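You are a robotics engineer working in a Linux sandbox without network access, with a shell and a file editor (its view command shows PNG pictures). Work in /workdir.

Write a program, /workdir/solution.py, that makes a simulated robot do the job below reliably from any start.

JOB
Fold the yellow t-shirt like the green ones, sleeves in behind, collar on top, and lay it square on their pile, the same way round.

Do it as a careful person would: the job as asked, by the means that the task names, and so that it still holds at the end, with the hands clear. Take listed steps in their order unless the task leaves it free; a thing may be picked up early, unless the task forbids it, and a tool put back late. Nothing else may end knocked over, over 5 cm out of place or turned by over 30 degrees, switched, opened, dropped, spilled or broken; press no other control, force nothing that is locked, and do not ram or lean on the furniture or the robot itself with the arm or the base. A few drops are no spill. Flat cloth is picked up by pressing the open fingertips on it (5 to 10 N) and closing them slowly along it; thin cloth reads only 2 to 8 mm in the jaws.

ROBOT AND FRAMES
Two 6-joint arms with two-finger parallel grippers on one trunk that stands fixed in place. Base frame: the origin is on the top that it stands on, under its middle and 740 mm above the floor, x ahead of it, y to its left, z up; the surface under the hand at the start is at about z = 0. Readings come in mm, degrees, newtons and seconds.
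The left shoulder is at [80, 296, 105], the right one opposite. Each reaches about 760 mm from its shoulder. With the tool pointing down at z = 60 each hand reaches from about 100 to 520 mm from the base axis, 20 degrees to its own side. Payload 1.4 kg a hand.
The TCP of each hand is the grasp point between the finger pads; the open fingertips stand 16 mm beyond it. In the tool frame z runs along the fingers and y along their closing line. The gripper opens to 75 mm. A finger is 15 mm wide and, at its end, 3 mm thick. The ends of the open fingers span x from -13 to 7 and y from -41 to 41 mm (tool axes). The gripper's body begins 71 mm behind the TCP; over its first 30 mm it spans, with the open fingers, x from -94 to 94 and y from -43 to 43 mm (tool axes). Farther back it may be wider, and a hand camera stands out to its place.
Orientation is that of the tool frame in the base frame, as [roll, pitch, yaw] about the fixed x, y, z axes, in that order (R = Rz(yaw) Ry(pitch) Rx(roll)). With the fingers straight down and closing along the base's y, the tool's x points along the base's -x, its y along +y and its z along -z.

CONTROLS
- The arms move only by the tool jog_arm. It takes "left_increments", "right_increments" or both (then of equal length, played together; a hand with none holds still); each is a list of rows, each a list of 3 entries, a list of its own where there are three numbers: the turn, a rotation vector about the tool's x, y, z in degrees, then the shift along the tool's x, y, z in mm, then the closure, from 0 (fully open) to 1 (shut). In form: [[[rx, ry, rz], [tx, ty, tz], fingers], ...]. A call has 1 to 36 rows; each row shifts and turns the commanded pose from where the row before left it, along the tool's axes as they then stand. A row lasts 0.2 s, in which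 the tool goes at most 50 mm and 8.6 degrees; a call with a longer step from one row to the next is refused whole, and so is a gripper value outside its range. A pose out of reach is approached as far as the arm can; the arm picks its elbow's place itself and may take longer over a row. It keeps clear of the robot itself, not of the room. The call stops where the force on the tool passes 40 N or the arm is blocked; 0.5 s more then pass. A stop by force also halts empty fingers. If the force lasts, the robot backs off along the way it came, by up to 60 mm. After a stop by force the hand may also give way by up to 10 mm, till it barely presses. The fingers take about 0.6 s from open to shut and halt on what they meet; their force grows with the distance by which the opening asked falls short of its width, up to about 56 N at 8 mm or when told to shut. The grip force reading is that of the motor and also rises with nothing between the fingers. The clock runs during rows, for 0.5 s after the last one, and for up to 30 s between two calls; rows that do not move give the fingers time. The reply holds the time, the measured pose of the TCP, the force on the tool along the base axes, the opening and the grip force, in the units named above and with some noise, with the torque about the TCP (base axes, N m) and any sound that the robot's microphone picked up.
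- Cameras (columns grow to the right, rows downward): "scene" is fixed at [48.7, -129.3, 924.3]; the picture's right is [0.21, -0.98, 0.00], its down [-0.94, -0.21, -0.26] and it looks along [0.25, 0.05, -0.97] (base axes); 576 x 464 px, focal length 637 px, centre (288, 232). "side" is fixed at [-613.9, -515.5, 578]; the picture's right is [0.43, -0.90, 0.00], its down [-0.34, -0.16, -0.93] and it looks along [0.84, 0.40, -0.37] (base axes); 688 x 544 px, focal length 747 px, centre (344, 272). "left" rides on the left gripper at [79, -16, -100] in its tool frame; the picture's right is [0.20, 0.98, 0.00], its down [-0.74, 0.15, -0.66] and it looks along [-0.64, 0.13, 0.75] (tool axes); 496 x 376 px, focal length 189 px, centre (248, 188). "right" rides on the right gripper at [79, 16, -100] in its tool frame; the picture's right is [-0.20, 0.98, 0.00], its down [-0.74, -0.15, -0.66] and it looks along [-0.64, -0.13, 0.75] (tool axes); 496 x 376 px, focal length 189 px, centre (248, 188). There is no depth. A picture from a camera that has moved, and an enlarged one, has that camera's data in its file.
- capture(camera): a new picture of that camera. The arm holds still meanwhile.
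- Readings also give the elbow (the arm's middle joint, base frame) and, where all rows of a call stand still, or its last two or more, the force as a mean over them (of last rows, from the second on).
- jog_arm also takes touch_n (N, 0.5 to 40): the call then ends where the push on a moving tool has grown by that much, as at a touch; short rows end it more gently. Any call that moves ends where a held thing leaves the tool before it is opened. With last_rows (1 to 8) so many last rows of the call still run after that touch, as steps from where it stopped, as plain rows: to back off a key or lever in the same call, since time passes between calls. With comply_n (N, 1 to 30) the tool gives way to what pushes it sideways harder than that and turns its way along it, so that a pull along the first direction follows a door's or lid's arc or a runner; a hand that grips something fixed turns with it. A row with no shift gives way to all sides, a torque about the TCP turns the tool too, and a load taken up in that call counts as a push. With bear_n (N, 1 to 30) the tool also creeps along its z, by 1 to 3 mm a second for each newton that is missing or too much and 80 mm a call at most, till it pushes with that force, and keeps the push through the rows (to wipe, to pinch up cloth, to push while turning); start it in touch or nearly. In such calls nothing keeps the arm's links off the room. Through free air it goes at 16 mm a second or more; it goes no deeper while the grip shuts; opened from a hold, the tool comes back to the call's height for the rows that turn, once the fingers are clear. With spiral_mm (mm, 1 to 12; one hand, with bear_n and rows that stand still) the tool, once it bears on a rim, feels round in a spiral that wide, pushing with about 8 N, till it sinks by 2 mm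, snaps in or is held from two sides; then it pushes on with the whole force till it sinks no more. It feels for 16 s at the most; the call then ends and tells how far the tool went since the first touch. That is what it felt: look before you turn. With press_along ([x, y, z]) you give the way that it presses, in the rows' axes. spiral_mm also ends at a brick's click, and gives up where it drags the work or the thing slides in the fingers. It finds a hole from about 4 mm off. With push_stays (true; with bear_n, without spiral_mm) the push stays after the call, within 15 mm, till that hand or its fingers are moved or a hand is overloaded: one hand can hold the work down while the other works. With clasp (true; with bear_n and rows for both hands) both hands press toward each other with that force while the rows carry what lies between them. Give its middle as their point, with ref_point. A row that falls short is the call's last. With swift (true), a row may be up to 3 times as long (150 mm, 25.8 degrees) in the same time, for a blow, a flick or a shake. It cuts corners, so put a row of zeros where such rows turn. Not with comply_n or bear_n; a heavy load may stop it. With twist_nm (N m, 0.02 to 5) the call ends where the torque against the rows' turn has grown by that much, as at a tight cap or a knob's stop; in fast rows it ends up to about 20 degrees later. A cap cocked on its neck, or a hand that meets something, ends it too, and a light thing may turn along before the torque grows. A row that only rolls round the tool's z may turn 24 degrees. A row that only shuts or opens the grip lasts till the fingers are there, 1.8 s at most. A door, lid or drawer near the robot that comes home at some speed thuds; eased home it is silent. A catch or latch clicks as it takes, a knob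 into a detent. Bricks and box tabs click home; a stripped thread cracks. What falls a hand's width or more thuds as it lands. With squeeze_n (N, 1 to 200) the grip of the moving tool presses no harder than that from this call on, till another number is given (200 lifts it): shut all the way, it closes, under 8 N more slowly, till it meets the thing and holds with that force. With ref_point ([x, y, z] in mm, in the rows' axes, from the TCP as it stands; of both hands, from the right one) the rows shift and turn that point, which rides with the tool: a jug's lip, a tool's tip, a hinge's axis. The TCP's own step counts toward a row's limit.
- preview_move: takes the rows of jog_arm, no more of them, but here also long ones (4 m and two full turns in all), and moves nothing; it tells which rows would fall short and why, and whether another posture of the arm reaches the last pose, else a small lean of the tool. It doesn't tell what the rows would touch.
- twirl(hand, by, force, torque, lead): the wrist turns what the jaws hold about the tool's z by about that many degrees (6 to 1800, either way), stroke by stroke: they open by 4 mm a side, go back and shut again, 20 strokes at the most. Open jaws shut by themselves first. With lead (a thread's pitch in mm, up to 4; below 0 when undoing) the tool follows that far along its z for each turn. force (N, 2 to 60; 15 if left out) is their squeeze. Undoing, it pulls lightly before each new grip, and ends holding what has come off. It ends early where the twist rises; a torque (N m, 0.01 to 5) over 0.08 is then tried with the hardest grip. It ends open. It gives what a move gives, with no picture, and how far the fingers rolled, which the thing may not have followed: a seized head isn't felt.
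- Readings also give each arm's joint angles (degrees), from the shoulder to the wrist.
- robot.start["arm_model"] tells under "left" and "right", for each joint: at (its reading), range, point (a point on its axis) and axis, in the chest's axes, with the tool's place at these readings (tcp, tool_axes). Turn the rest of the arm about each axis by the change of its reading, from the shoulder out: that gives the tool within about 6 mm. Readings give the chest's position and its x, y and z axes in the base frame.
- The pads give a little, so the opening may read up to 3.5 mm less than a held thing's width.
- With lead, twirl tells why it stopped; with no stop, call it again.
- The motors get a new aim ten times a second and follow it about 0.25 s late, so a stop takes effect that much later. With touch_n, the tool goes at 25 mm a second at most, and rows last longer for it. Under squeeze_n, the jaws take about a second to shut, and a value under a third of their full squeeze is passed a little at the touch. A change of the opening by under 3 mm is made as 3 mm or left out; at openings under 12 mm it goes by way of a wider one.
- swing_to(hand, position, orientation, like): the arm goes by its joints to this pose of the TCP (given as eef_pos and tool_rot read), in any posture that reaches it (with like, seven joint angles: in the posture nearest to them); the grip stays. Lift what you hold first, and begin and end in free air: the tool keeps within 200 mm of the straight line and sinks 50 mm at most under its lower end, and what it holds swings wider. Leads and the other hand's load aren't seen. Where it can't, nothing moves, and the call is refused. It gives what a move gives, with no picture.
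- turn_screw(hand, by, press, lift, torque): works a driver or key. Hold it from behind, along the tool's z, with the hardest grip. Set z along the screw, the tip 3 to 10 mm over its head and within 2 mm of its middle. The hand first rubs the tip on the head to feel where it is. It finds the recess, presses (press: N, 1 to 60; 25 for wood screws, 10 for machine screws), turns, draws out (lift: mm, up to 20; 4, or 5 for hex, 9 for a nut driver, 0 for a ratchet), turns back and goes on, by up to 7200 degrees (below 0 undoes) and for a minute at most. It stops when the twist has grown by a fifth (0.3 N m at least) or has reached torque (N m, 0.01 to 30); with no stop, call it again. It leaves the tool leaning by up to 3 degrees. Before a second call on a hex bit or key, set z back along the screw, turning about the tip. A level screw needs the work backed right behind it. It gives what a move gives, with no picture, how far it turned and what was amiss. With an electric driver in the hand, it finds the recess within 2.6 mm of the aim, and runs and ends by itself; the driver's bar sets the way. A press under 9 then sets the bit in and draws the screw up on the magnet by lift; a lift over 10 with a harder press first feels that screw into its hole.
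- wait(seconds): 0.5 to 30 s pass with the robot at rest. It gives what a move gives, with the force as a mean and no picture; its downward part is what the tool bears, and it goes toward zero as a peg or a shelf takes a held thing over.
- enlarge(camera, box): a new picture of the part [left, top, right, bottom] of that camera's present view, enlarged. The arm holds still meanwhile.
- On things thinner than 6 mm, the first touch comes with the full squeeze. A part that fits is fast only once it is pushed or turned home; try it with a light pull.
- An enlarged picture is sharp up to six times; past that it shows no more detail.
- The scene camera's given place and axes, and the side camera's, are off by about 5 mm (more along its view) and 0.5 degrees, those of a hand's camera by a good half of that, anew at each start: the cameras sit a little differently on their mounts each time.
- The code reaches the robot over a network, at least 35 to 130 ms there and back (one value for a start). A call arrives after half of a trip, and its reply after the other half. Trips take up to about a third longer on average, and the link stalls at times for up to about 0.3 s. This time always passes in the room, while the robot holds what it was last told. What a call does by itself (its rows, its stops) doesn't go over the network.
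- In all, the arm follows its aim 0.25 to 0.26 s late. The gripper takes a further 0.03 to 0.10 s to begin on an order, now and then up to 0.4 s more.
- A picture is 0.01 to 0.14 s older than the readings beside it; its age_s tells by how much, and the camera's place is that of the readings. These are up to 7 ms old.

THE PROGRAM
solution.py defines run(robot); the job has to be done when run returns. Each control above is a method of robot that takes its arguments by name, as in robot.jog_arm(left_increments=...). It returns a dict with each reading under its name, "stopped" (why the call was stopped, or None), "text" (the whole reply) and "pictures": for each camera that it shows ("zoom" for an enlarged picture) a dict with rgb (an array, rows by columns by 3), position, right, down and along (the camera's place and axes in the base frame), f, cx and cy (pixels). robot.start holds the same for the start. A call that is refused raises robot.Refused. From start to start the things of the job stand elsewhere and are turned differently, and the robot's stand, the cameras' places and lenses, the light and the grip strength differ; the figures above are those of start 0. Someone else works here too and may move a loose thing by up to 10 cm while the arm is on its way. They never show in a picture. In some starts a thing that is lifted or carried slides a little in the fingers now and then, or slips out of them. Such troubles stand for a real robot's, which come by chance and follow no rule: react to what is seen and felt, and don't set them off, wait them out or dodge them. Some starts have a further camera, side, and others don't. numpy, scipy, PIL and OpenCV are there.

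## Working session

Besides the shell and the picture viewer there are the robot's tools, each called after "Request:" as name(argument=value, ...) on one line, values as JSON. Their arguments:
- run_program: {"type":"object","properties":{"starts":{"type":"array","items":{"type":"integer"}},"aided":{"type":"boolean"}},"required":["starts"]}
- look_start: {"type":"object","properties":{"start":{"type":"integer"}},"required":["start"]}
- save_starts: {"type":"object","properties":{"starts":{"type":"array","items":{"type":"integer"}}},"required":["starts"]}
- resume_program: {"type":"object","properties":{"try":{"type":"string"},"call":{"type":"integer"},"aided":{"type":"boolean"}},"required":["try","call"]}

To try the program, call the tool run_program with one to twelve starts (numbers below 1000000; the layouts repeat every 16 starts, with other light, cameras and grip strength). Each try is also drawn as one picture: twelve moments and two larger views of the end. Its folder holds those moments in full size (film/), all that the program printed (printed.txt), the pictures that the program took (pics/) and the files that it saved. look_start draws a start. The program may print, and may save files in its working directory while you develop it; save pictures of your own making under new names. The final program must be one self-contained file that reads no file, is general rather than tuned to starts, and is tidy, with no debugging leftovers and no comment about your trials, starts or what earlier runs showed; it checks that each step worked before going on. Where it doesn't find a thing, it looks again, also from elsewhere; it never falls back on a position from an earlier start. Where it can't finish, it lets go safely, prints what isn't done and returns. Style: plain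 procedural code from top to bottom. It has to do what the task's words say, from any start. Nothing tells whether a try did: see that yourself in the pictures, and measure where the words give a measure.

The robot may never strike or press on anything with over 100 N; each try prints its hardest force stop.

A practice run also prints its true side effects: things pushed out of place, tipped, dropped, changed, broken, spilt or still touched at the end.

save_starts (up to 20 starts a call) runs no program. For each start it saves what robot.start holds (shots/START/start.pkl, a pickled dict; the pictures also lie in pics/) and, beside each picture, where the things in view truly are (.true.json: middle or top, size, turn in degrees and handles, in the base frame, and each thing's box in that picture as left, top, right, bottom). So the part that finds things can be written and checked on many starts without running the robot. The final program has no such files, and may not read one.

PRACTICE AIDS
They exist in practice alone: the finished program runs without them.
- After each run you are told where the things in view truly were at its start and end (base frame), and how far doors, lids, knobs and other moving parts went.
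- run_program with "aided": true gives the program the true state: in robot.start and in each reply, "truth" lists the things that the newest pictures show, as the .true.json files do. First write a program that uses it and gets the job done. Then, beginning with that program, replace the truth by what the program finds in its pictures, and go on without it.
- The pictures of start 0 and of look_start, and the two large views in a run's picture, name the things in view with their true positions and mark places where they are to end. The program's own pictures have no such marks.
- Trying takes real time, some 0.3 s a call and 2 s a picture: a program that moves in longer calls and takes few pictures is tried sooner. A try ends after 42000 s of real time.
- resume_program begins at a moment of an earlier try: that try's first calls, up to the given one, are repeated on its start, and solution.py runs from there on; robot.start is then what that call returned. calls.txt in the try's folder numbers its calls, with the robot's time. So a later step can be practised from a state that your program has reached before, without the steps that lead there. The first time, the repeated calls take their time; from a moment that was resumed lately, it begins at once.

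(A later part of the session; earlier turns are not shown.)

View /workdir/v/a.png

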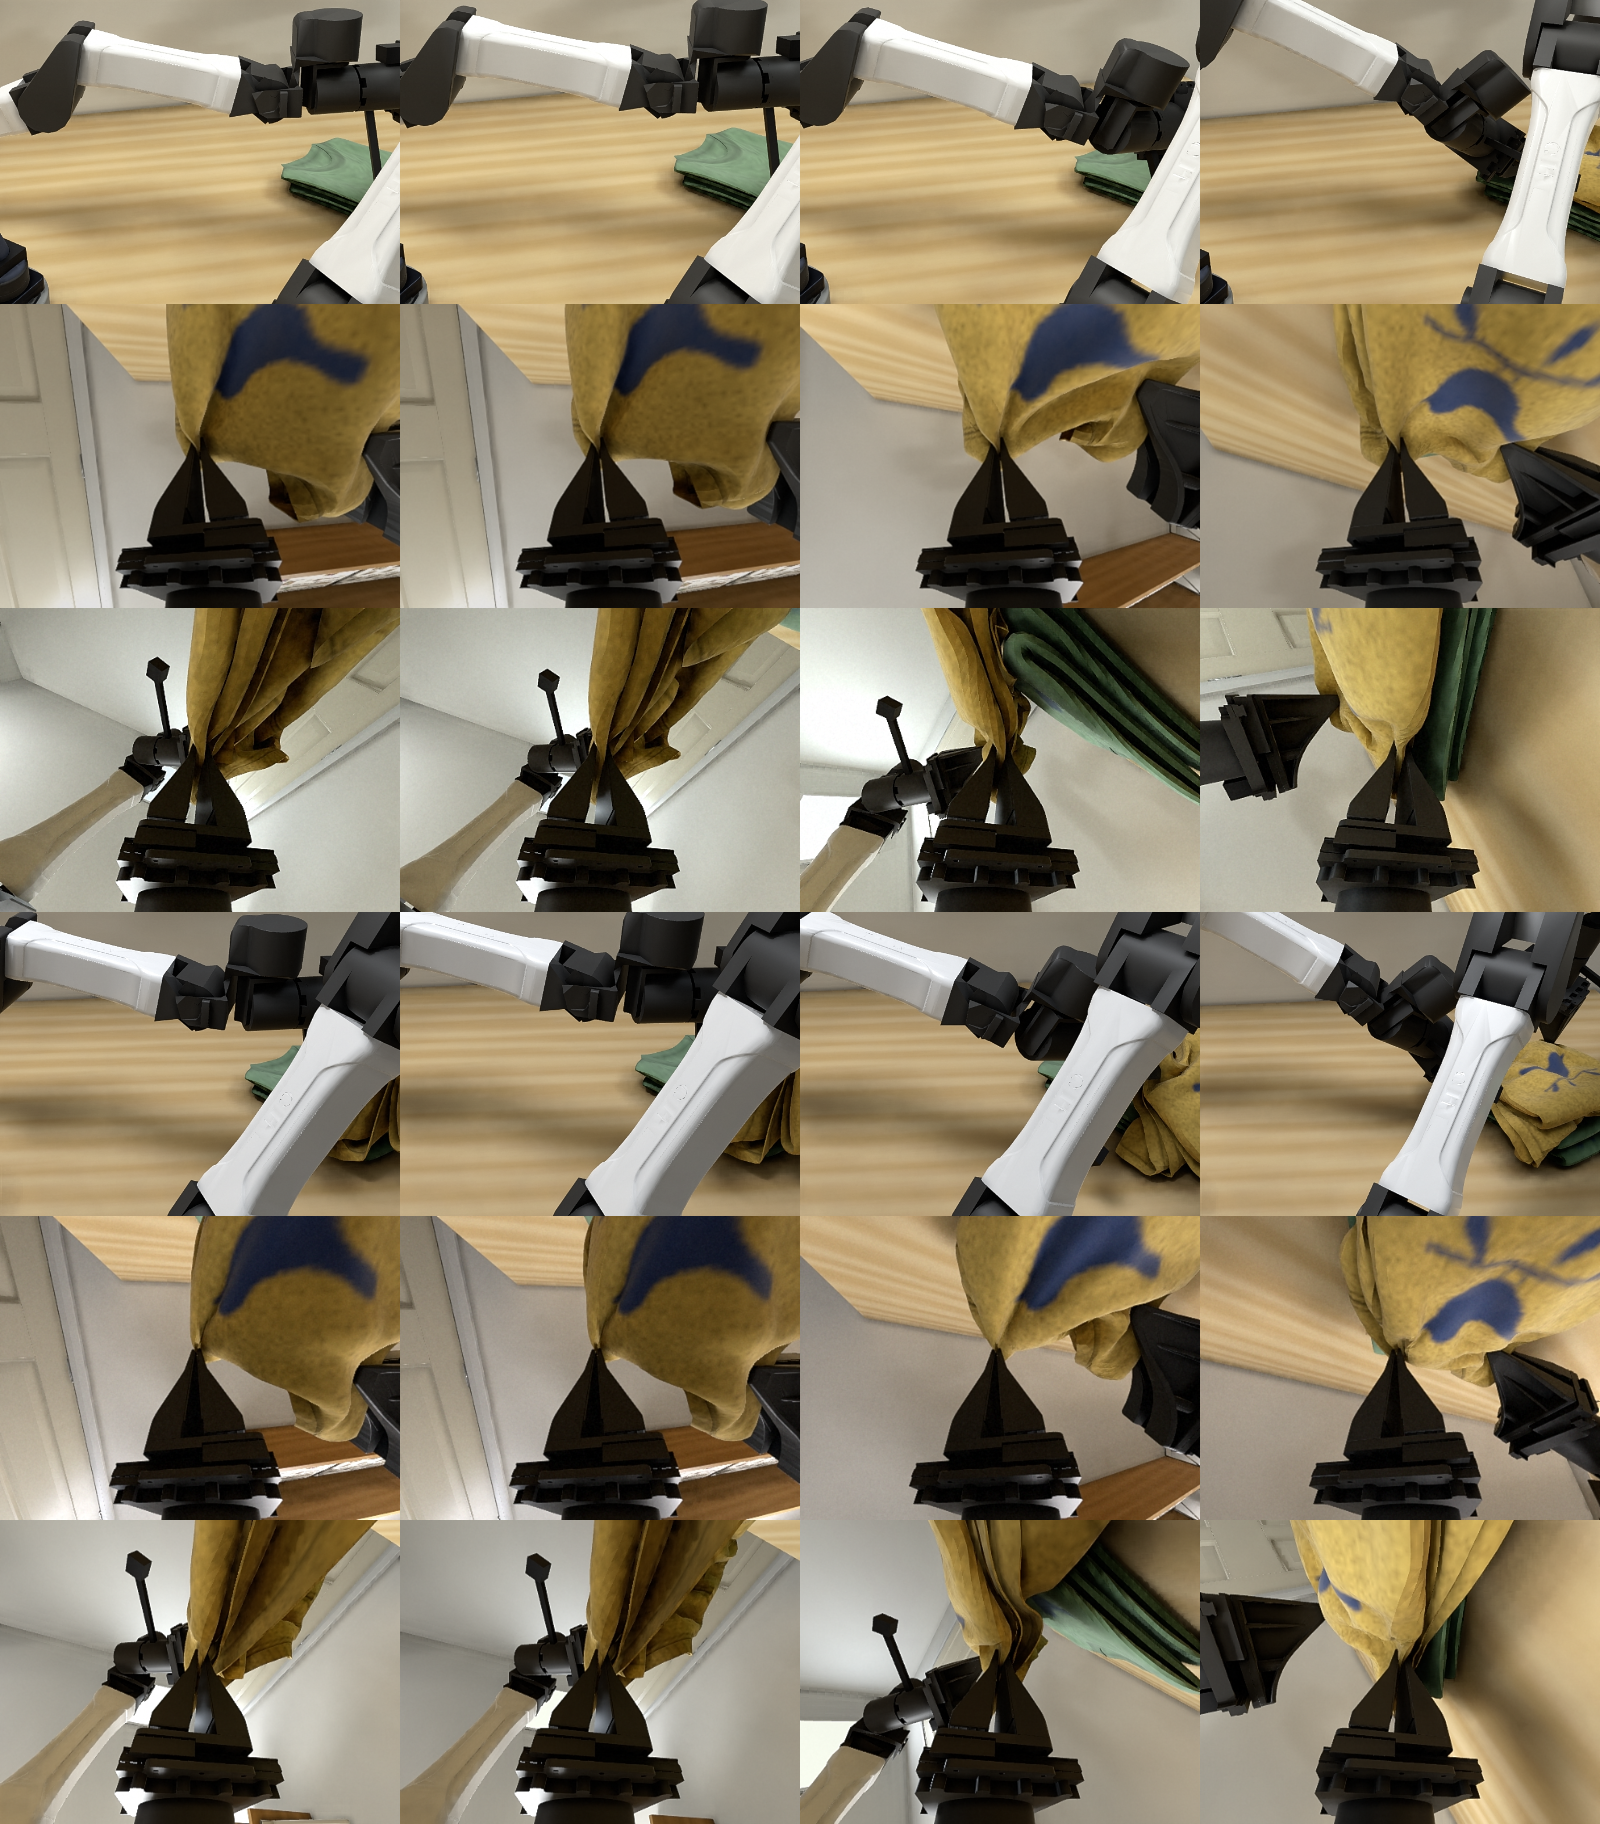

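```bash
cd /workdir && wc -l parts/*.py && cat parts/00* parts/05_dev.py parts/10_arm.py parts/20_hands.py
```

```text
   46 parts/05_dev.py
  249 parts/10_arm.py
  250 parts/20_hands.py
  218 parts/30_sight.py
   95 parts/40_pile.py
  256 parts/50_spread.py
  212 parts/60_fold.py
   79 parts/65_slide.py
  300 parts/70_stack.py
   56 parts/80_job.py
 1761 total
CAP = 300.0
AGAIN = False
ONCE = True
import numpy as np; np.set_printoptions(suppress=True, linewidth=250)
def log(*a):
    with open("log.txt", "a") as f:
        print(*a, file=f)


def check_paths(paths):
    if last["time"] > CAP and not room.get("capped"):
        room["capped"] = True
        raise Unfinished("time cap")
    for h, p in paths.items():
        s = slack(h, p)
        if s.min() < -2.5: log("REACH", h, s.min().round(1), p[s.argmin()].round())
    both = [paths.get(h, aim[h][None]) for h in SIDE]
    n = max(len(b) for b in both)
    g = arms_apart(*[b[np.minimum(np.arange(n), len(b) - 1)] for b in both])
    if g.min() < 22: log("ARMS", g.min().round(), g.argmin(), n, [b[min(g.argmin(), len(b) - 1), :6].round().astype(int).tolist() for b in both])


def show(tag="", hands=("left", "right")):
    log(tag, last["time"], *[f"{h[0]} {measured(h)[:6].round().astype(int).tolist()} e{(measured(h)-aim[h])[:3].round().astype(int).tolist()} gap {last[h+'_finger_gap']}".replace(", ", ",") for h in hands])


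def told(r):
    for t in r.get("truth", []):
        if "yellow" in t["name"]:
            log("   truth", str([t["own_corners"], t["neck"], t["lies_open"], t["top_z"], t["corners"]]).replace(".0,", ",").replace(".0]", "]").replace(" ", ""))
        elif "green" in t["name"] and room.get(("green", t["centre"][2] > 20)) != t["centre"]:
            room["green", t["centre"][2] > 20] = t["centre"]; log("   green", t["centre"], t["yaw"] + 90, t["tilt"])


def boxed(b):
    log("BOX", last["time"], b["middle"].round(), round(heading(b["axis"])), b["size"].round(), round(b["fill"], 2), round(b["out"]), round(1000 * b["wrinkles"]))


def peek(robot):
    p = 0.5 * (aim["left"][:3] + aim["right"][:3]); p[2] = max(p[2] - 110, 60)
    if room.get("side"):
        u, z = project(room["side"], p); r = 230 * room["side"]["f"] / z
        told(robot.enlarge(camera="side", box=[int(max(0, u[0] - r)), int(max(0, u[1] - r)), int(min(688, u[0] + r)), int(min(544, u[1] + r))]))
    told(robot.capture(camera="right")); robot.capture(camera="left")


import cv2
import numpy as np
from scipy import interpolate, ndimage, optimize, spatial
from scipy.spatial.transform import Rotation as Rot

# ---------------------------------------------------------------- the arms
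# A hand's pose is [x, y, z, tilt, lean, spin, closure]: the fingertips stand at x, y, z; the fingers
# tilt from straight down away from the arm's base, lean sideways, and spin about themselves.

SIDE = {"left": 1.0, "right": -1.0}
OTHER = {"left": "right", "right": "left"}
DOWN = np.diag([-1.0, 1.0, -1.0])
UPPER_ARM, FOREARM, FOREARM_BEND = 264.0, 252.2, 13.76
WRIST, HAND, HAND_OFFSET = 74.0, 165.7, 44.5
FINGERTIPS = np.array([-3.0, 0.0, 16.0])
JOINT_LOW = np.array([-135.0, -83.0, 7.0, -84.0, 8.0, -113.0])
JOINT_HIGH = np.array([135.0, 113.0, 169.0, 84.0, 172.0, 113.0])
MAST = np.array([[0.0, 0.0, 0.0], [0.0, 0.0, 70.0], [-200.0, 0.0, 750.0]])
SHELF = np.array([335.0, 620.0])
UP = np.array([0.0, 0.0, 1.0])

room = {"wall": (np.array([0.70, 0.714, 0.0]), 541.0)}
aim = {}
last = {}


class Unfinished(Exception):
    """The job cannot go on; the message tells why."""


def unit(v):
    return np.asarray(v, float) / max(np.linalg.norm(v), 1e-9)


def heading(v):
    return np.degrees(np.arctan2(v[1], v[0]))


def toward(degrees):
    return np.array([np.cos(np.radians(degrees)), np.sin(np.radians(degrees))])


def left_of(v):
    return np.array([-v[1], v[0]])


def wrap(degrees):
    return (degrees + 180.0) % 360.0 - 180.0


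def foot(hand):
    return np.array([60.0, 300.0 * SIDE[hand], 0.0])


def reach(hand, p):
    return np.linalg.norm(p[:2] - foot(hand)[:2])


def facing(hand, p):
    p = np.asarray(p, float)
    return np.degrees(np.arctan2(p[..., 1] - foot(hand)[1], p[..., 0] - foot(hand)[0]))


def axes_of(hand, poses):
    """Tool axes (n, 3, 3) of poses (n, 7)."""
    poses = np.atleast_2d(poses)
    wrist = Rot.from_euler("YXZ", poses[:, 3:6] * [-1, 1, -1], degrees=True)
    return (Rot.from_euler("z", facing(hand, poses)[:, None], degrees=True) * wrist).as_matrix() @ DOWN


def pose_of(hand, p, axes, closure):
    """The pose with the fingertips at p and these tool axes; or one pose for each of many axes."""
    turned = Rot.from_euler("z", -facing(hand, p), degrees=True) * Rot.from_matrix(axes @ DOWN)
    poses = np.zeros(np.shape(axes)[:-2] + (7,))
    poses[..., :3], poses[..., 3:6], poses[..., 6] = p, turned.as_euler("YXZ", degrees=True) * [-1, 1, -1], closure
    return poses


def posture(hand, poses):
    """Joint angles and the places of the arm's parts for poses (n, 7)."""
    poses = np.atleast_2d(poses)
    R = axes_of(hand, poses)
    p = poses[:, :3] - R @ FINGERTIPS
    x, z = R[:, :, 0], R[:, :, 2]
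    root = foot(hand) + 105.0 * UP
    w = p - HAND_OFFSET * x - HAND * z - root
    yaw = np.arctan2(w[:, 1], w[:, 0])
    out = np.stack([np.cos(yaw), np.sin(yaw), 0 * yaw], 1)
    pitch = np.arctan2((z * out).sum(1), z[:, 2]) % (2 * np.pi)
    r = (w * out).sum(1) - 20.0 - WRIST * np.sin(pitch)
    h = w[:, 2] - WRIST * np.cos(pitch)
    cosine = (r * r + h * h - UPPER_ARM ** 2 - FOREARM ** 2) / (2 * UPPER_ARM * FOREARM)
    bend = np.arccos(np.clip(cosine, -1, 1))
    shoulder = np.arctan2(r, h) - np.arctan2(FOREARM * np.sin(bend), UPPER_ARM + FOREARM * np.cos(bend))
    elbow = bend + np.radians(FOREARM_BEND)
    x0 = np.cos(pitch)[:, None] * out - np.sin(pitch)[:, None] * UP
    roll = np.arctan2((x * np.cross(z, x0)).sum(1), (x * x0).sum(1))
    swing = np.arccos(np.clip((z * np.cross(UP, out)).sum(1), -1, 1))
    angles = np.degrees(np.stack([yaw, shoulder, elbow, pitch - shoulder - elbow, swing, roll], 1))
    parts = {
        "shoulder": root + 20.0 * out,
        "elbow": root + (20.0 + UPPER_ARM * np.sin(shoulder))[:, None] * out + UPPER_ARM * np.cos(shoulder)[:, None] * UP,
        "wrist": root + (20.0 + r)[:, None] * out + h[:, None] * UP,
        "cuff": root + w,
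        "body": p + R @ np.array([-44.0, 0.0, -90.0]),
        "camera": p + R @ np.array([79.0, -16.0 * SIDE[hand], -100.0]),
        "motor": root + w - 50.0 * x0,
        "tip": poses[:, :3],
    }
    return angles, 200.0 * (np.interp(poses[:, 2], [15.0, 40.0, 160.0], [0.68, 0.84, 0.95]) - cosine), parts


def segment_distance(p, a, b):
    d = b - a
    s = np.clip(((p - a) * d).sum(-1) / (d * d).sum(-1), 0, 1)
    return np.linalg.norm(p - a - s[..., None] * d, axis=-1)


def slack(hand, poses):
    """How far poses stay inside the joints' ranges and clear of robot and room; below 0 they don't."""
    angles, stretch, parts = posture(hand, poses)
    normal, wall = room["wall"]
    gaps = [segment_distance(parts["camera"], parts["shoulder"], parts["elbow"]) - 62.0,
            np.linalg.norm(parts["camera"] - parts["shoulder"], axis=1) - 85.0,
            parts["camera"][:, 2] - 32.0, parts["body"][:, 2] - 48.0]
    for name, radius in (("tip", 22.0), ("camera", 28.0), ("body", 62.0), ("cuff", 50.0), ("motor", 45.0), ("wrist", 55.0)):
        at = parts[name]
        gaps += [wall - 10.0 - radius - at @ normal,
                 segment_distance(at, foot(hand), foot(hand) + 105.0 * UP) - 45.0 - radius,
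                 segment_distance(at, MAST[0], MAST[1]) - 55.0 - radius,
                 segment_distance(at, MAST[1], MAST[2]) - 28.0 - radius]
    for name in ("elbow", "wrist", "motor", "cuff"):
        under = SHELF - np.stack([parts[name] @ normal, parts[name][:, 2]], 1)
        gaps.append(np.linalg.norm(np.maximum(under, 0.0), axis=1) + np.minimum(under.max(1), 0.0) - 55.0)
    in_range = np.minimum(angles - JOINT_LOW, JOINT_HIGH - angles).min(1)
    return np.minimum(np.minimum(in_range, stretch), np.min(gaps, axis=0) / 2.0)


def arm_balls(hand, poses):
    """The arm as a chain of balls: middles (n, m, 3) and radii (m)."""
    parts = posture(hand, poses)[2]
    balls = [(parts["camera"], 26.0), (parts["body"], 60.0), (parts["cuff"], 48.0), (parts["motor"], 42.0), (parts["tip"], 14.0),
             (0.5 * (parts["tip"] + parts["body"]), 38.0)]
    for a, b in (("shoulder", "elbow"), ("elbow", "wrist")):
        balls += [(parts[a] + s * (parts[b] - parts[a]) + 20.0 * UP, 48.0) for s in (0.25, 0.5, 0.75, 1.0)]
    return np.stack([b[0] for b in balls], 1), np.array([b[1] for b in balls])


def arms_apart(left, right):
    """The gap between the two arms for paired poses."""
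    a, ra = arm_balls("left", left)
    b, rb = arm_balls("right", right)
    return (np.linalg.norm(a[:, :, None] - b[:, None], axis=3) - ra[:, None] - rb).min((1, 2))


def within_reach(hand, poses):
    """The poses, each with its tilt changed as little as the arm needs."""
    poses = np.array(np.atleast_2d(poses), float)
    changes = np.array(sorted(np.arange(-60.0, 121.0, 3.0), key=abs))
    tried = np.repeat(poses[:, None], len(changes), 1)
    tried[:, :, 3] += changes
    room_left = slack(hand, tried.reshape(-1, 7)).reshape(len(poses), -1)
    return tried[np.arange(len(poses)), np.argmax(np.minimum(room_left, 0.0), axis=1)]


def plan_paths(routes, speed):
    """One pose a row for each hand, through its waypoints; the hands pass their waypoints together."""
    count = max(len(r) for r in routes.values())
    points = {h: np.array([aim[h]] + [r[min(i, len(r) - 1)] for i in range(count)], float)
              for h, r in routes.items()}
    spans = np.max([np.abs(np.diff(w, axis=0) * [1, 1, 1, 3, 3, 3, 60]).max(1) for w in points.values()], axis=0)
    marks = np.concatenate([[0.0]] + [i + np.linspace(0, 1, int(s / 12.0) + 2)[1:] for i, s in enumerate(spans)])
    fine, cost = {}, np.full(len(marks) - 1, 1e-4)
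    for hand, w in points.items():
        path = within_reach(hand, np.stack([np.interp(marks, np.arange(count + 1), c) for c in w.T], 1))
        path[1:-1, 3] = ndimage.uniform_filter1d(path[:, 3], 3, mode="nearest")[1:-1]
        path[0] = w[0]
        R = Rot.from_matrix(axes_of(hand, path))
        turn = np.degrees((R[:-1].inv() * R[1:]).magnitude())
        shift = np.linalg.norm(np.diff(path[:, :3] - R.apply(FINGERTIPS), axis=0), axis=1)
        cost = np.max([cost, shift / (0.2 * speed), turn / (8.0 if speed <= 245 else 16.0), np.abs(np.diff(path[:, 6])) / 0.34], axis=0)
        fine[hand] = path
    clock = np.concatenate([[0.0], np.cumsum(cost)])
    ticks = np.linspace(0, clock[-1], int(np.ceil(clock[-1] - 1e-6)) + 1)[1:]
    return {h: np.stack([np.interp(ticks, clock, c) for c in path.T], 1) for h, path in fine.items()}


def measured(hand):
    axes = Rot.from_euler("xyz", last[hand + "_tool_rot"], degrees=True).as_matrix()
    gap = last[hand + "_finger_gap"]
    closure = 1.0 if gap < 12.0 else opening(gap)
    return pose_of(hand, np.array(last[hand + "_eef_pos"], float) + axes @ FINGERTIPS, axes, closure)


def anchor(robot, hand):
    """Makes the commanded pose known again: the hand is sent to where it stands."""
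    aim[hand] = measured(hand)
    try:
        last.update(robot.swing_to(hand=hand, position=last[hand + "_eef_pos"], orientation=last[hand + "_tool_rot"]))
    except robot.Refused as e:
        log("ANCHOR", e)  # DEV
        pass


def rows_of(hand, path):
    """The rows that take a hand from where it is aimed through a path's poses."""
    poses = np.vstack([aim[hand], path])
    R = Rot.from_matrix(axes_of(hand, poses))
    turns = (R[:-1].inv() * R[1:]).as_rotvec(degrees=True)
    shifts = R[:-1].inv().apply(np.diff(poses[:, :3] - R.apply(FINGERTIPS), axis=0))
    return [[t.tolist(), s.tolist(), float(np.clip(c, 0, 1))] for t, s, c in zip(turns, shifts, poses[1:, 6])]


def play(robot, paths):
    """Sends the hands along paths of one pose a row. False if the robot stopped short."""
    count = max(len(p) for p in paths.values())
    paths = {h: np.asarray(p)[np.minimum(np.arange(count), len(p) - 1)] for h, p in paths.items()}
    for first in range(0, count, 36):
        rows = {hand + "_increments": rows_of(hand, path[first:first + 36]) for hand, path in paths.items()}
        swift = any(np.linalg.norm(turn) > 8.55 or np.linalg.norm(shift) > 49.5 for some in rows.values() for turn, shift, _ in some)
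        reply = robot.jog_arm(**rows, **({"swift": True} if swift else {}))
        last.update(reply)
        for hand, path in paths.items():
            aim[hand] = np.array(path[first:first + 36][-1])
        if reply["stopped"] or any("out of reach" in key for key in reply):
            log("STOP", reply["stopped"], [str(v)[:90] for k, v in reply.items() if "out of reach" in k], [(measured(h)[:3].round().tolist(), last[h + "_force"]) for h in paths])  # DEV
            for hand in paths:
                anchor(robot, hand)
            return False
    return True


def move(robot, routes, speed=240.0, rest=0):
    paths = plan_paths(routes, speed)
    check_paths(paths)  # DEV
    return play(robot, {h: np.vstack([p] + [p[-1:]] * rest) for h, p in paths.items()})


def changed(pose, xy=None, z=None, tilt=None, lean=None, spin=None, closure=None):
    """A copy of a pose with some of its values replaced."""
    pose = np.array(pose, float)
    for where, value in ((slice(0, 2), xy), (2, z), (3, tilt), (4, lean), (5, spin), (6, closure)):
        if value is not None:
            pose[where] = value
    return pose


def opening(mm):
    return 1.0 - mm / 75.0


# ---------------------------------------------------------------- handling cloth

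ELBOW_ROOM = 36.0


def parked(hand):
    """A pose that leaves the table free for the scene camera."""
    return np.array([*{"left": (60.0, 480.0), "right": (130.0, -510.0)}[hand], 110.0, 0.0, 0.0, 0.0, opening(40)])


def ready(hand):
    """The pose by way of which a hand leaves its parking place and returns to it."""
    return changed(parked(hand), xy=foot(hand)[:2] + [190.0, -20.0 * SIDE[hand]], z=130.0)


def grip_choices(hand, xy, closing, leeway, z):
    """Poses that pinch at a point along a heading, as (cost, pose), best first."""
    ways = np.array([(closing + half + turn, tilt, lean, abs(turn), abs(lean))
                     for half in (0.0, 180.0) for turn in np.unique(np.linspace(-leeway, leeway, 13))
                     for tilt in np.arange(-60.0, 61.0, 5.0) for lean in (0.0, -10.0, 10.0, -20.0, 20.0)])
    axes = Rot.from_euler("ZYX", np.stack([ways[:, 0] - 90.0, -ways[:, 1], ways[:, 2]], 1), degrees=True).as_matrix() @ DOWN
    poses = pose_of(hand, np.array([xy[0], xy[1], z]), axes, 0.0)
    out = 10.0 * unit(xy - foot(hand)[:2])
    fits = np.min([slack(hand, poses + [*step, 0, 0, 0, 0]) for step in ((0, 0, 0), (*out, 30), (*-out, 30))], axis=0) >= 0
    radial = np.abs(np.sin(np.radians(poses[:, 5]))) * max(reach(hand, xy) - 380.0, 0.0)
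    cost = np.abs(ways[:, 1]) + 4.0 * ways[:, 4] + 32.0 * ways[:, 3] / (leeway + 1.0) + 0.04 * np.abs(poses[:, 5]) + 0.4 * radial
    return [(cost[i], poses[i]) for i in np.argsort(cost) if fits[i]]


def holds(hand):
    return 0.8 < last[hand + "_finger_gap"] < 25.0 and aim[hand][6] > 0.99


def route_to(hand, pose, clear):
    """Waypoints through free air to a pose."""
    route = [changed(aim[hand], z=max(aim[hand][2], clear))]
    if SIDE[hand] * (aim[hand][1] - foot(hand)[1]) > 60.0 and aim[hand][0] < 200.0:
        route.append(changed(ready(hand), spin=0.4 * pose[5], closure=pose[6]))
    return route + [changed(pose, z=max(pose[2], clear)), pose]


def give_of(hand, xy):
    """How far beyond the fingertips the soft arm has to be sent to press with about 7 N."""
    return 13.0 + 0.04 * max(reach(hand, xy) - 240.0, 0.0)


def droop_of(hand, xy):
    """How much lower than they read the fingertips of a far stretched arm may stand."""
    return 0.12 * max(reach(hand, xy) - 430.0, 0.0)


def closing_line(hand, pose, way):
    """The level direction in which the fingers close, the one of its two senses that lies nearer to way."""
    line = unit(axes_of(hand, pose)[0, :2, 1])
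    return line if line @ way > 0 else -line


def pinch(robot, grips, inward, wanted=None, gap=36.0, clear=75.0, press=True):
    """Presses the open fingertips on the cloth and closes them. grips: hand -> pose; inward: hand -> way into the cloth.

    With wanted (hand -> depth) a hand takes an edge: its camera sets one finger about so far inside that edge,
    and the hand moves as it closes, so that this finger stands still.
    Returns the holds: for each hand its pose and how far inside the edge it has closed."""
    lines = {h: closing_line(h, g, inward[h]) for h, g in grips.items()}
    slides = {h: (0.5 * gap if wanted else 8.0) * line for h, line in lines.items()}
    shorts = {h: (0.9 if wanted else 0.0) * droop_of(h, g) * toward(facing(h, g)) for h, g in grips.items()}
    starts = {h: within_reach(h, changed(g, g[:2] - slides[h] + shorts[h], closure=opening(gap)))[0] for h, g in grips.items()}
    hovers = {h: changed(s, z=s[2] + 20.0 + droop_of(h, s)) for h, s in starts.items()}
    routes = {h: route_to(h, hover, starts[h][2] + clear) for h, hover in hovers.items()}
    longest = max(len(r) for r in routes.values())
    if not move(robot, {h: r[:1] * (longest - len(r)) + r for h, r in routes.items()}, speed=300.0):
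        return {}
    show("  hover", grips)  # DEV
    lows = {h: changed(s, s[:2] - 0.5 * np.clip(measured(h)[:2] - s[:2], -12.0, 12.0),
                       s[2] + (7.0 - 0.8 * give_of(h, s) + 0.5 * droop_of(h, s) if press else 0.0)) for h, s in starts.items()}
    play(robot, {h: np.array([0.5 * (hovers[h] + low), low, low]) for h, low in lows.items()})
    wanted, astray = wanted or dict.fromkeys(grips, 0.0), list(grips) if wanted else []
    depths = dict(wanted)
    for moves_left in (2, 1, 0):
        paths = {}
        for hand in astray:
            lowest = measured(hand)[:3] - 10.0 * abs(axes_of(hand, measured(hand))[0, 2, 0]) * UP
            inside = edge_under(robot.capture(camera=hand)["pictures"][hand], lowest, lines[hand], gap)
            depths[hand] = wanted[hand] if inside is None else inside + 0.5 * gap
            log("  edge", hand, inside, measured(hand)[:3].round())  # DEV
            step = np.clip(wanted[hand] - depths[hand], -25.0, 25.0)
            low = within_reach(hand, changed(lows[hand], lows[hand][:2] + step * lines[hand]))[0]
            if abs(step) > 7.0 and moves_left and np.linalg.norm(low[:2]) > 138.0:
                top = max(hovers[hand][2], measured(hand)[2] + 18.0 + droop_of(hand, low))
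                lifted, over, lows[hand] = changed(lows[hand], z=top), changed(low, z=top), low
                paths[hand] = np.array([lifted, lifted, lifted, over, over, 0.5 * (over + low), low, low])
        astray = list(paths)
        if paths:
            play(robot, paths)
    held, paths = {}, {}
    for hand, grip in grips.items():
        at, slide = measured(hand), slides[hand]
        deeper = max(aim[hand][2] - at[2] + give_of(hand, at), 3.0) if press else 0.0
        back = unit(foot(hand)[:2] - at[:2])
        pressed = changed(aim[hand], aim[hand][:2] + 0.7 * deeper * back, aim[hand][2] - deeper)
        shut = changed(pressed, pressed[:2] + slide + 0.6 * droop_of(hand, at) * back, pressed[2] - 2.0, closure=1.0)
        paths[hand] = np.vstack([0.5 * (aim[hand] + pressed), np.linspace(pressed, shut, 6), shut])
        held[hand] = (changed(grip, at[:2] + slide, at[2], closure=1.0),
                      wanted[hand] + np.clip(depths[hand] - wanted[hand], -10.0, 10.0))
    for _ in range(3):
        if play(robot, paths):
            break
        paths = {h: np.vstack([np.linspace(aim[h], path[-1], 7)[1:], path[-1]]) for h, path in paths.items()}
    show("  pinch", grips)  # DEV
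    return held


def take_hold(robot, grips, inward, depths=None, gap=36.0, least=0.0, aside=0.0):
    """Pinches; a hand that holds nothing, or less than least, tries again farther in and aside. Returns the holds, or None."""
    if grips is None:
        log("NO GRIP")  # DEV
        return None
    held = pinch(robot, grips, inward, depths, gap)
    again = {h: changed(g, g[:2] + 6.0 * inward[h] + aside) for h, g in grips.items() if not holds(h) or last[h + "_finger_gap"] < least}
    if again:
        move(robot, {h: [changed(aim[h], closure=opening(30.0)), changed(aim[h], z=grips[h][2] + 50.0, closure=opening(30.0))] for h in again})
        held.update(pinch(robot, again, inward, depths and {h: depths[h] + 6.0 for h in again}, gap + 6.0, 50.0))
    if all(holds(hand) for hand in grips):
        return held
    let_go(robot)
    return None


def carry(robot, routes, speed, rest=0):
    """Moves hands that hold cloth. If one loses it or is stopped on the way, both set it down and the answer is False."""
    arrived = move(robot, routes, speed, rest) or all(np.linalg.norm(aim[h][:3] - route[-1][:3]) < 45.0 for h, route in routes.items())
    if arrived and all(holds(hand) for hand in routes):
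        return True
    let_go(robot)
    return False


def set_down(robot, routes, speed):
    """Carries cloth along routes; their last step makes up for how far the soft arms have trailed until then."""
    if not carry(robot, {h: route[:-1] for h, route in routes.items()}, speed):
        return False
    lags = {h: np.clip(aim[h][:2] - measured(h)[:2], -12.0, 12.0) for h in routes}
    return carry(robot, {h: [changed(route[-1], route[-1][:2] + lags[h])] for h, route in routes.items()}, 0.7 * speed)


def held_at(hand, xy, z):
    """The pose of a hand that holds cloth at a point, as upright as it can."""
    return changed(aim[hand], xy, z, tilt=min(aim[hand][3], 20.0), lean=0.0)


def is_parked(hand):
    return np.linalg.norm(aim[hand][:3] - parked(hand)[:3]) < 1.0


def park(robot, leads):
    """Sends hands to their parking places by way of leads (hand -> waypoints); one by one if they are stopped."""
    routes = {h: lead + [ready(h), parked(h)] for h, lead in leads.items() if not is_parked(h)}
    if not routes or move(robot, routes, speed=300.0):
        return
    for hand in 2 * list(routes):
        clear = changed(aim[hand], aim[hand][:2] + 0.25 * (ready(hand)[:2] - aim[hand][:2]), max(aim[hand][2], 100.0) + 20.0)
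        if is_parked(hand) or move(robot, {hand: [clear, ready(hand), parked(hand)]}):
            continue
        axes = axes_of(hand, ready(hand))[0]
        try:
            last.update(robot.swing_to(hand=hand, position=(ready(hand)[:3] - axes @ FINGERTIPS).tolist(),
                                       orientation=Rot.from_matrix(axes).as_euler("xyz", degrees=True).tolist()))
            aim[hand] = changed(ready(hand), closure=aim[hand][6])
        except robot.Refused:
            continue


def let_go(robot, away=None, gap=24.0, hands=tuple(SIDE), stay=False):
    """Lowers what the hands hold, opens them, strokes the cloth out along away (hand -> step) and parks them.

    A hand that lies on its side rises as it opens, so that its lower finger doesn't press on what is under it."""
    shut = [hand for hand in hands if aim[hand][6] > 0.9]
    high = [hand for hand in shut if holds(hand) and aim[hand][2] > 90.0]
    if high:
        move(robot, {h: [changed(aim[h], z=70.0)] for h in high})
    if shut:
        rises = {h: 1.8 + gap * max(abs(axes_of(h, aim[h])[0, 2, 1]) - 0.5, 0.0) for h in shut}
        play(robot, {h: np.array([changed(aim[h], z=aim[h][2] + k * rises[h], closure=opening(gap)) for k in (0.5, 0.9, 1.0)]) for h in shut})
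    leads = {h: 2 * [changed(aim[h], z=max(aim[h][2], 110.0))] for h in hands}
    for hand in shut:
        off = aim[hand][:2] + (away[hand] if away else 0.0)
        leads[hand] = [changed(aim[hand], off, aim[hand][2] + (25.0 if aim[hand][3] < 60.0 else 6.0), closure=opening(gap)),
                       changed(aim[hand], off + 30.0 * unit(ready(hand)[:2] - off), aim[hand][2] + 80.0, closure=opening(gap))]
    if stay:
        move(robot, leads, speed=300.0)
    else:
        park(robot, leads)


def carried(hand, grip, xy, z, upright=1.0, turn=0.0):
    """The pose of a hand that has carried its hold elsewhere, turned it, and come so much of the way upright."""
    spin = grip[5] + wrap(facing(hand, xy) - facing(hand, grip)) - turn
    return changed(grip, xy, z, (1.0 - upright) * grip[3], (1.0 - upright) * grip[4], spin, 1.0)


def grips_for(wishes, z=0.0):
    """The best poses to pinch with, or None. wishes: hand -> (point, closing heading, leeway)."""
    choices = {}
    for hand, (xy, closing, leeway) in wishes.items():
        choices[hand] = grip_choices(hand, np.asarray(xy, float), closing, leeway, z)[:100]
        if not choices[hand]:
            return None
    if len(choices) == 1:
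        return {hand: found[0][1] for hand, found in choices.items()}
    pairs = sorted(((a + b, left, right) for a, left in choices["left"] for b, right in choices["right"]), key=lambda p: p[0])
    clear = arms_apart(np.array([p[1] for p in pairs]), np.array([p[2] for p in pairs])) >= ELBOW_ROOM
    return dict(zip(SIDE, pairs[np.argmax(clear)][1:])) if clear.any() else None


def leaned_apart(routes, gap=ELBOW_ROOM):
    """Routes of both hands, with the hands leaned and spun as little as it takes to keep the arms a gap apart."""
    leans, spins = np.array([(lean, spin) for lean in np.arange(0.0, 41.0, 5.0) for spin in (0.0, -15.0, 15.0)]).T
    i, j = np.indices((len(leans), len(leans))).reshape(2, -1)
    cost = leans[i] ** 2 + leans[j] ** 2 + 2.0 * (spins[i] ** 2 + spins[j] ** 2)
    result = {hand: [] for hand in SIDE}
    for poses in zip(routes["left"], routes["right"]):
        hinge = np.array([*left_of(unit(poses[0][:2] - poses[1][:2])), 0.0])
        tried = []
        for hand, pose in zip(SIDE, poses):
            turns = Rot.from_rotvec(np.outer(leans, SIDE[hand] * hinge), degrees=True) * Rot.from_rotvec(np.outer(spins, UP), degrees=True)
            tried.append(within_reach(hand, pose_of(hand, pose[:3], turns.as_matrix() @ axes_of(hand, pose)[0], pose[6])))
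        fits = np.minimum(slack("left", tried[0]), 0.0)[i] + np.minimum(slack("right", tried[1]), 0.0)[j]
        best = np.argmax(300.0 * (np.minimum(arms_apart(tried[0][i], tried[1][j]), gap) + 3.0 * fits) - cost)
        result["left"].append(tried[0][i[best]])
        result["right"].append(tried[1][j[best]])
    return result


def tipped(hand, pose, way, degrees):
    """The pose with the hand's body leaned toward a level direction."""
    turn = Rot.from_rotvec(degrees * np.array([*left_of(unit(way)), 0.0]), degrees=True)
    return pose_of(hand, pose[:3], turn.as_matrix() @ axes_of(hand, pose)[0], pose[6])


def arc(hand, hold, step, end, rise, tip, turn=0.0):
    """Waypoints that carry a held edge over by a step and turn it; the hand ends higher by end and leaned that way by tip."""
    lift = 0.5 * give_of(hand, hold)
    route = [changed(hold, z=hold[2] + lift)]
    for s in np.linspace(0.0, 1.0, 7)[1:]:
        xy = hold[:2] + (0.5 - 0.5 * np.cos(np.pi * s)) * step
        z = hold[2] + lift + (end - lift) * s + rise * np.linalg.norm(step) * np.sin(np.pi * s)
        route.append(tipped(hand, carried(hand, hold, xy, z, s, s * turn), step, tip * s))
    return routecat: 'parts/00*': No such file or directory
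```

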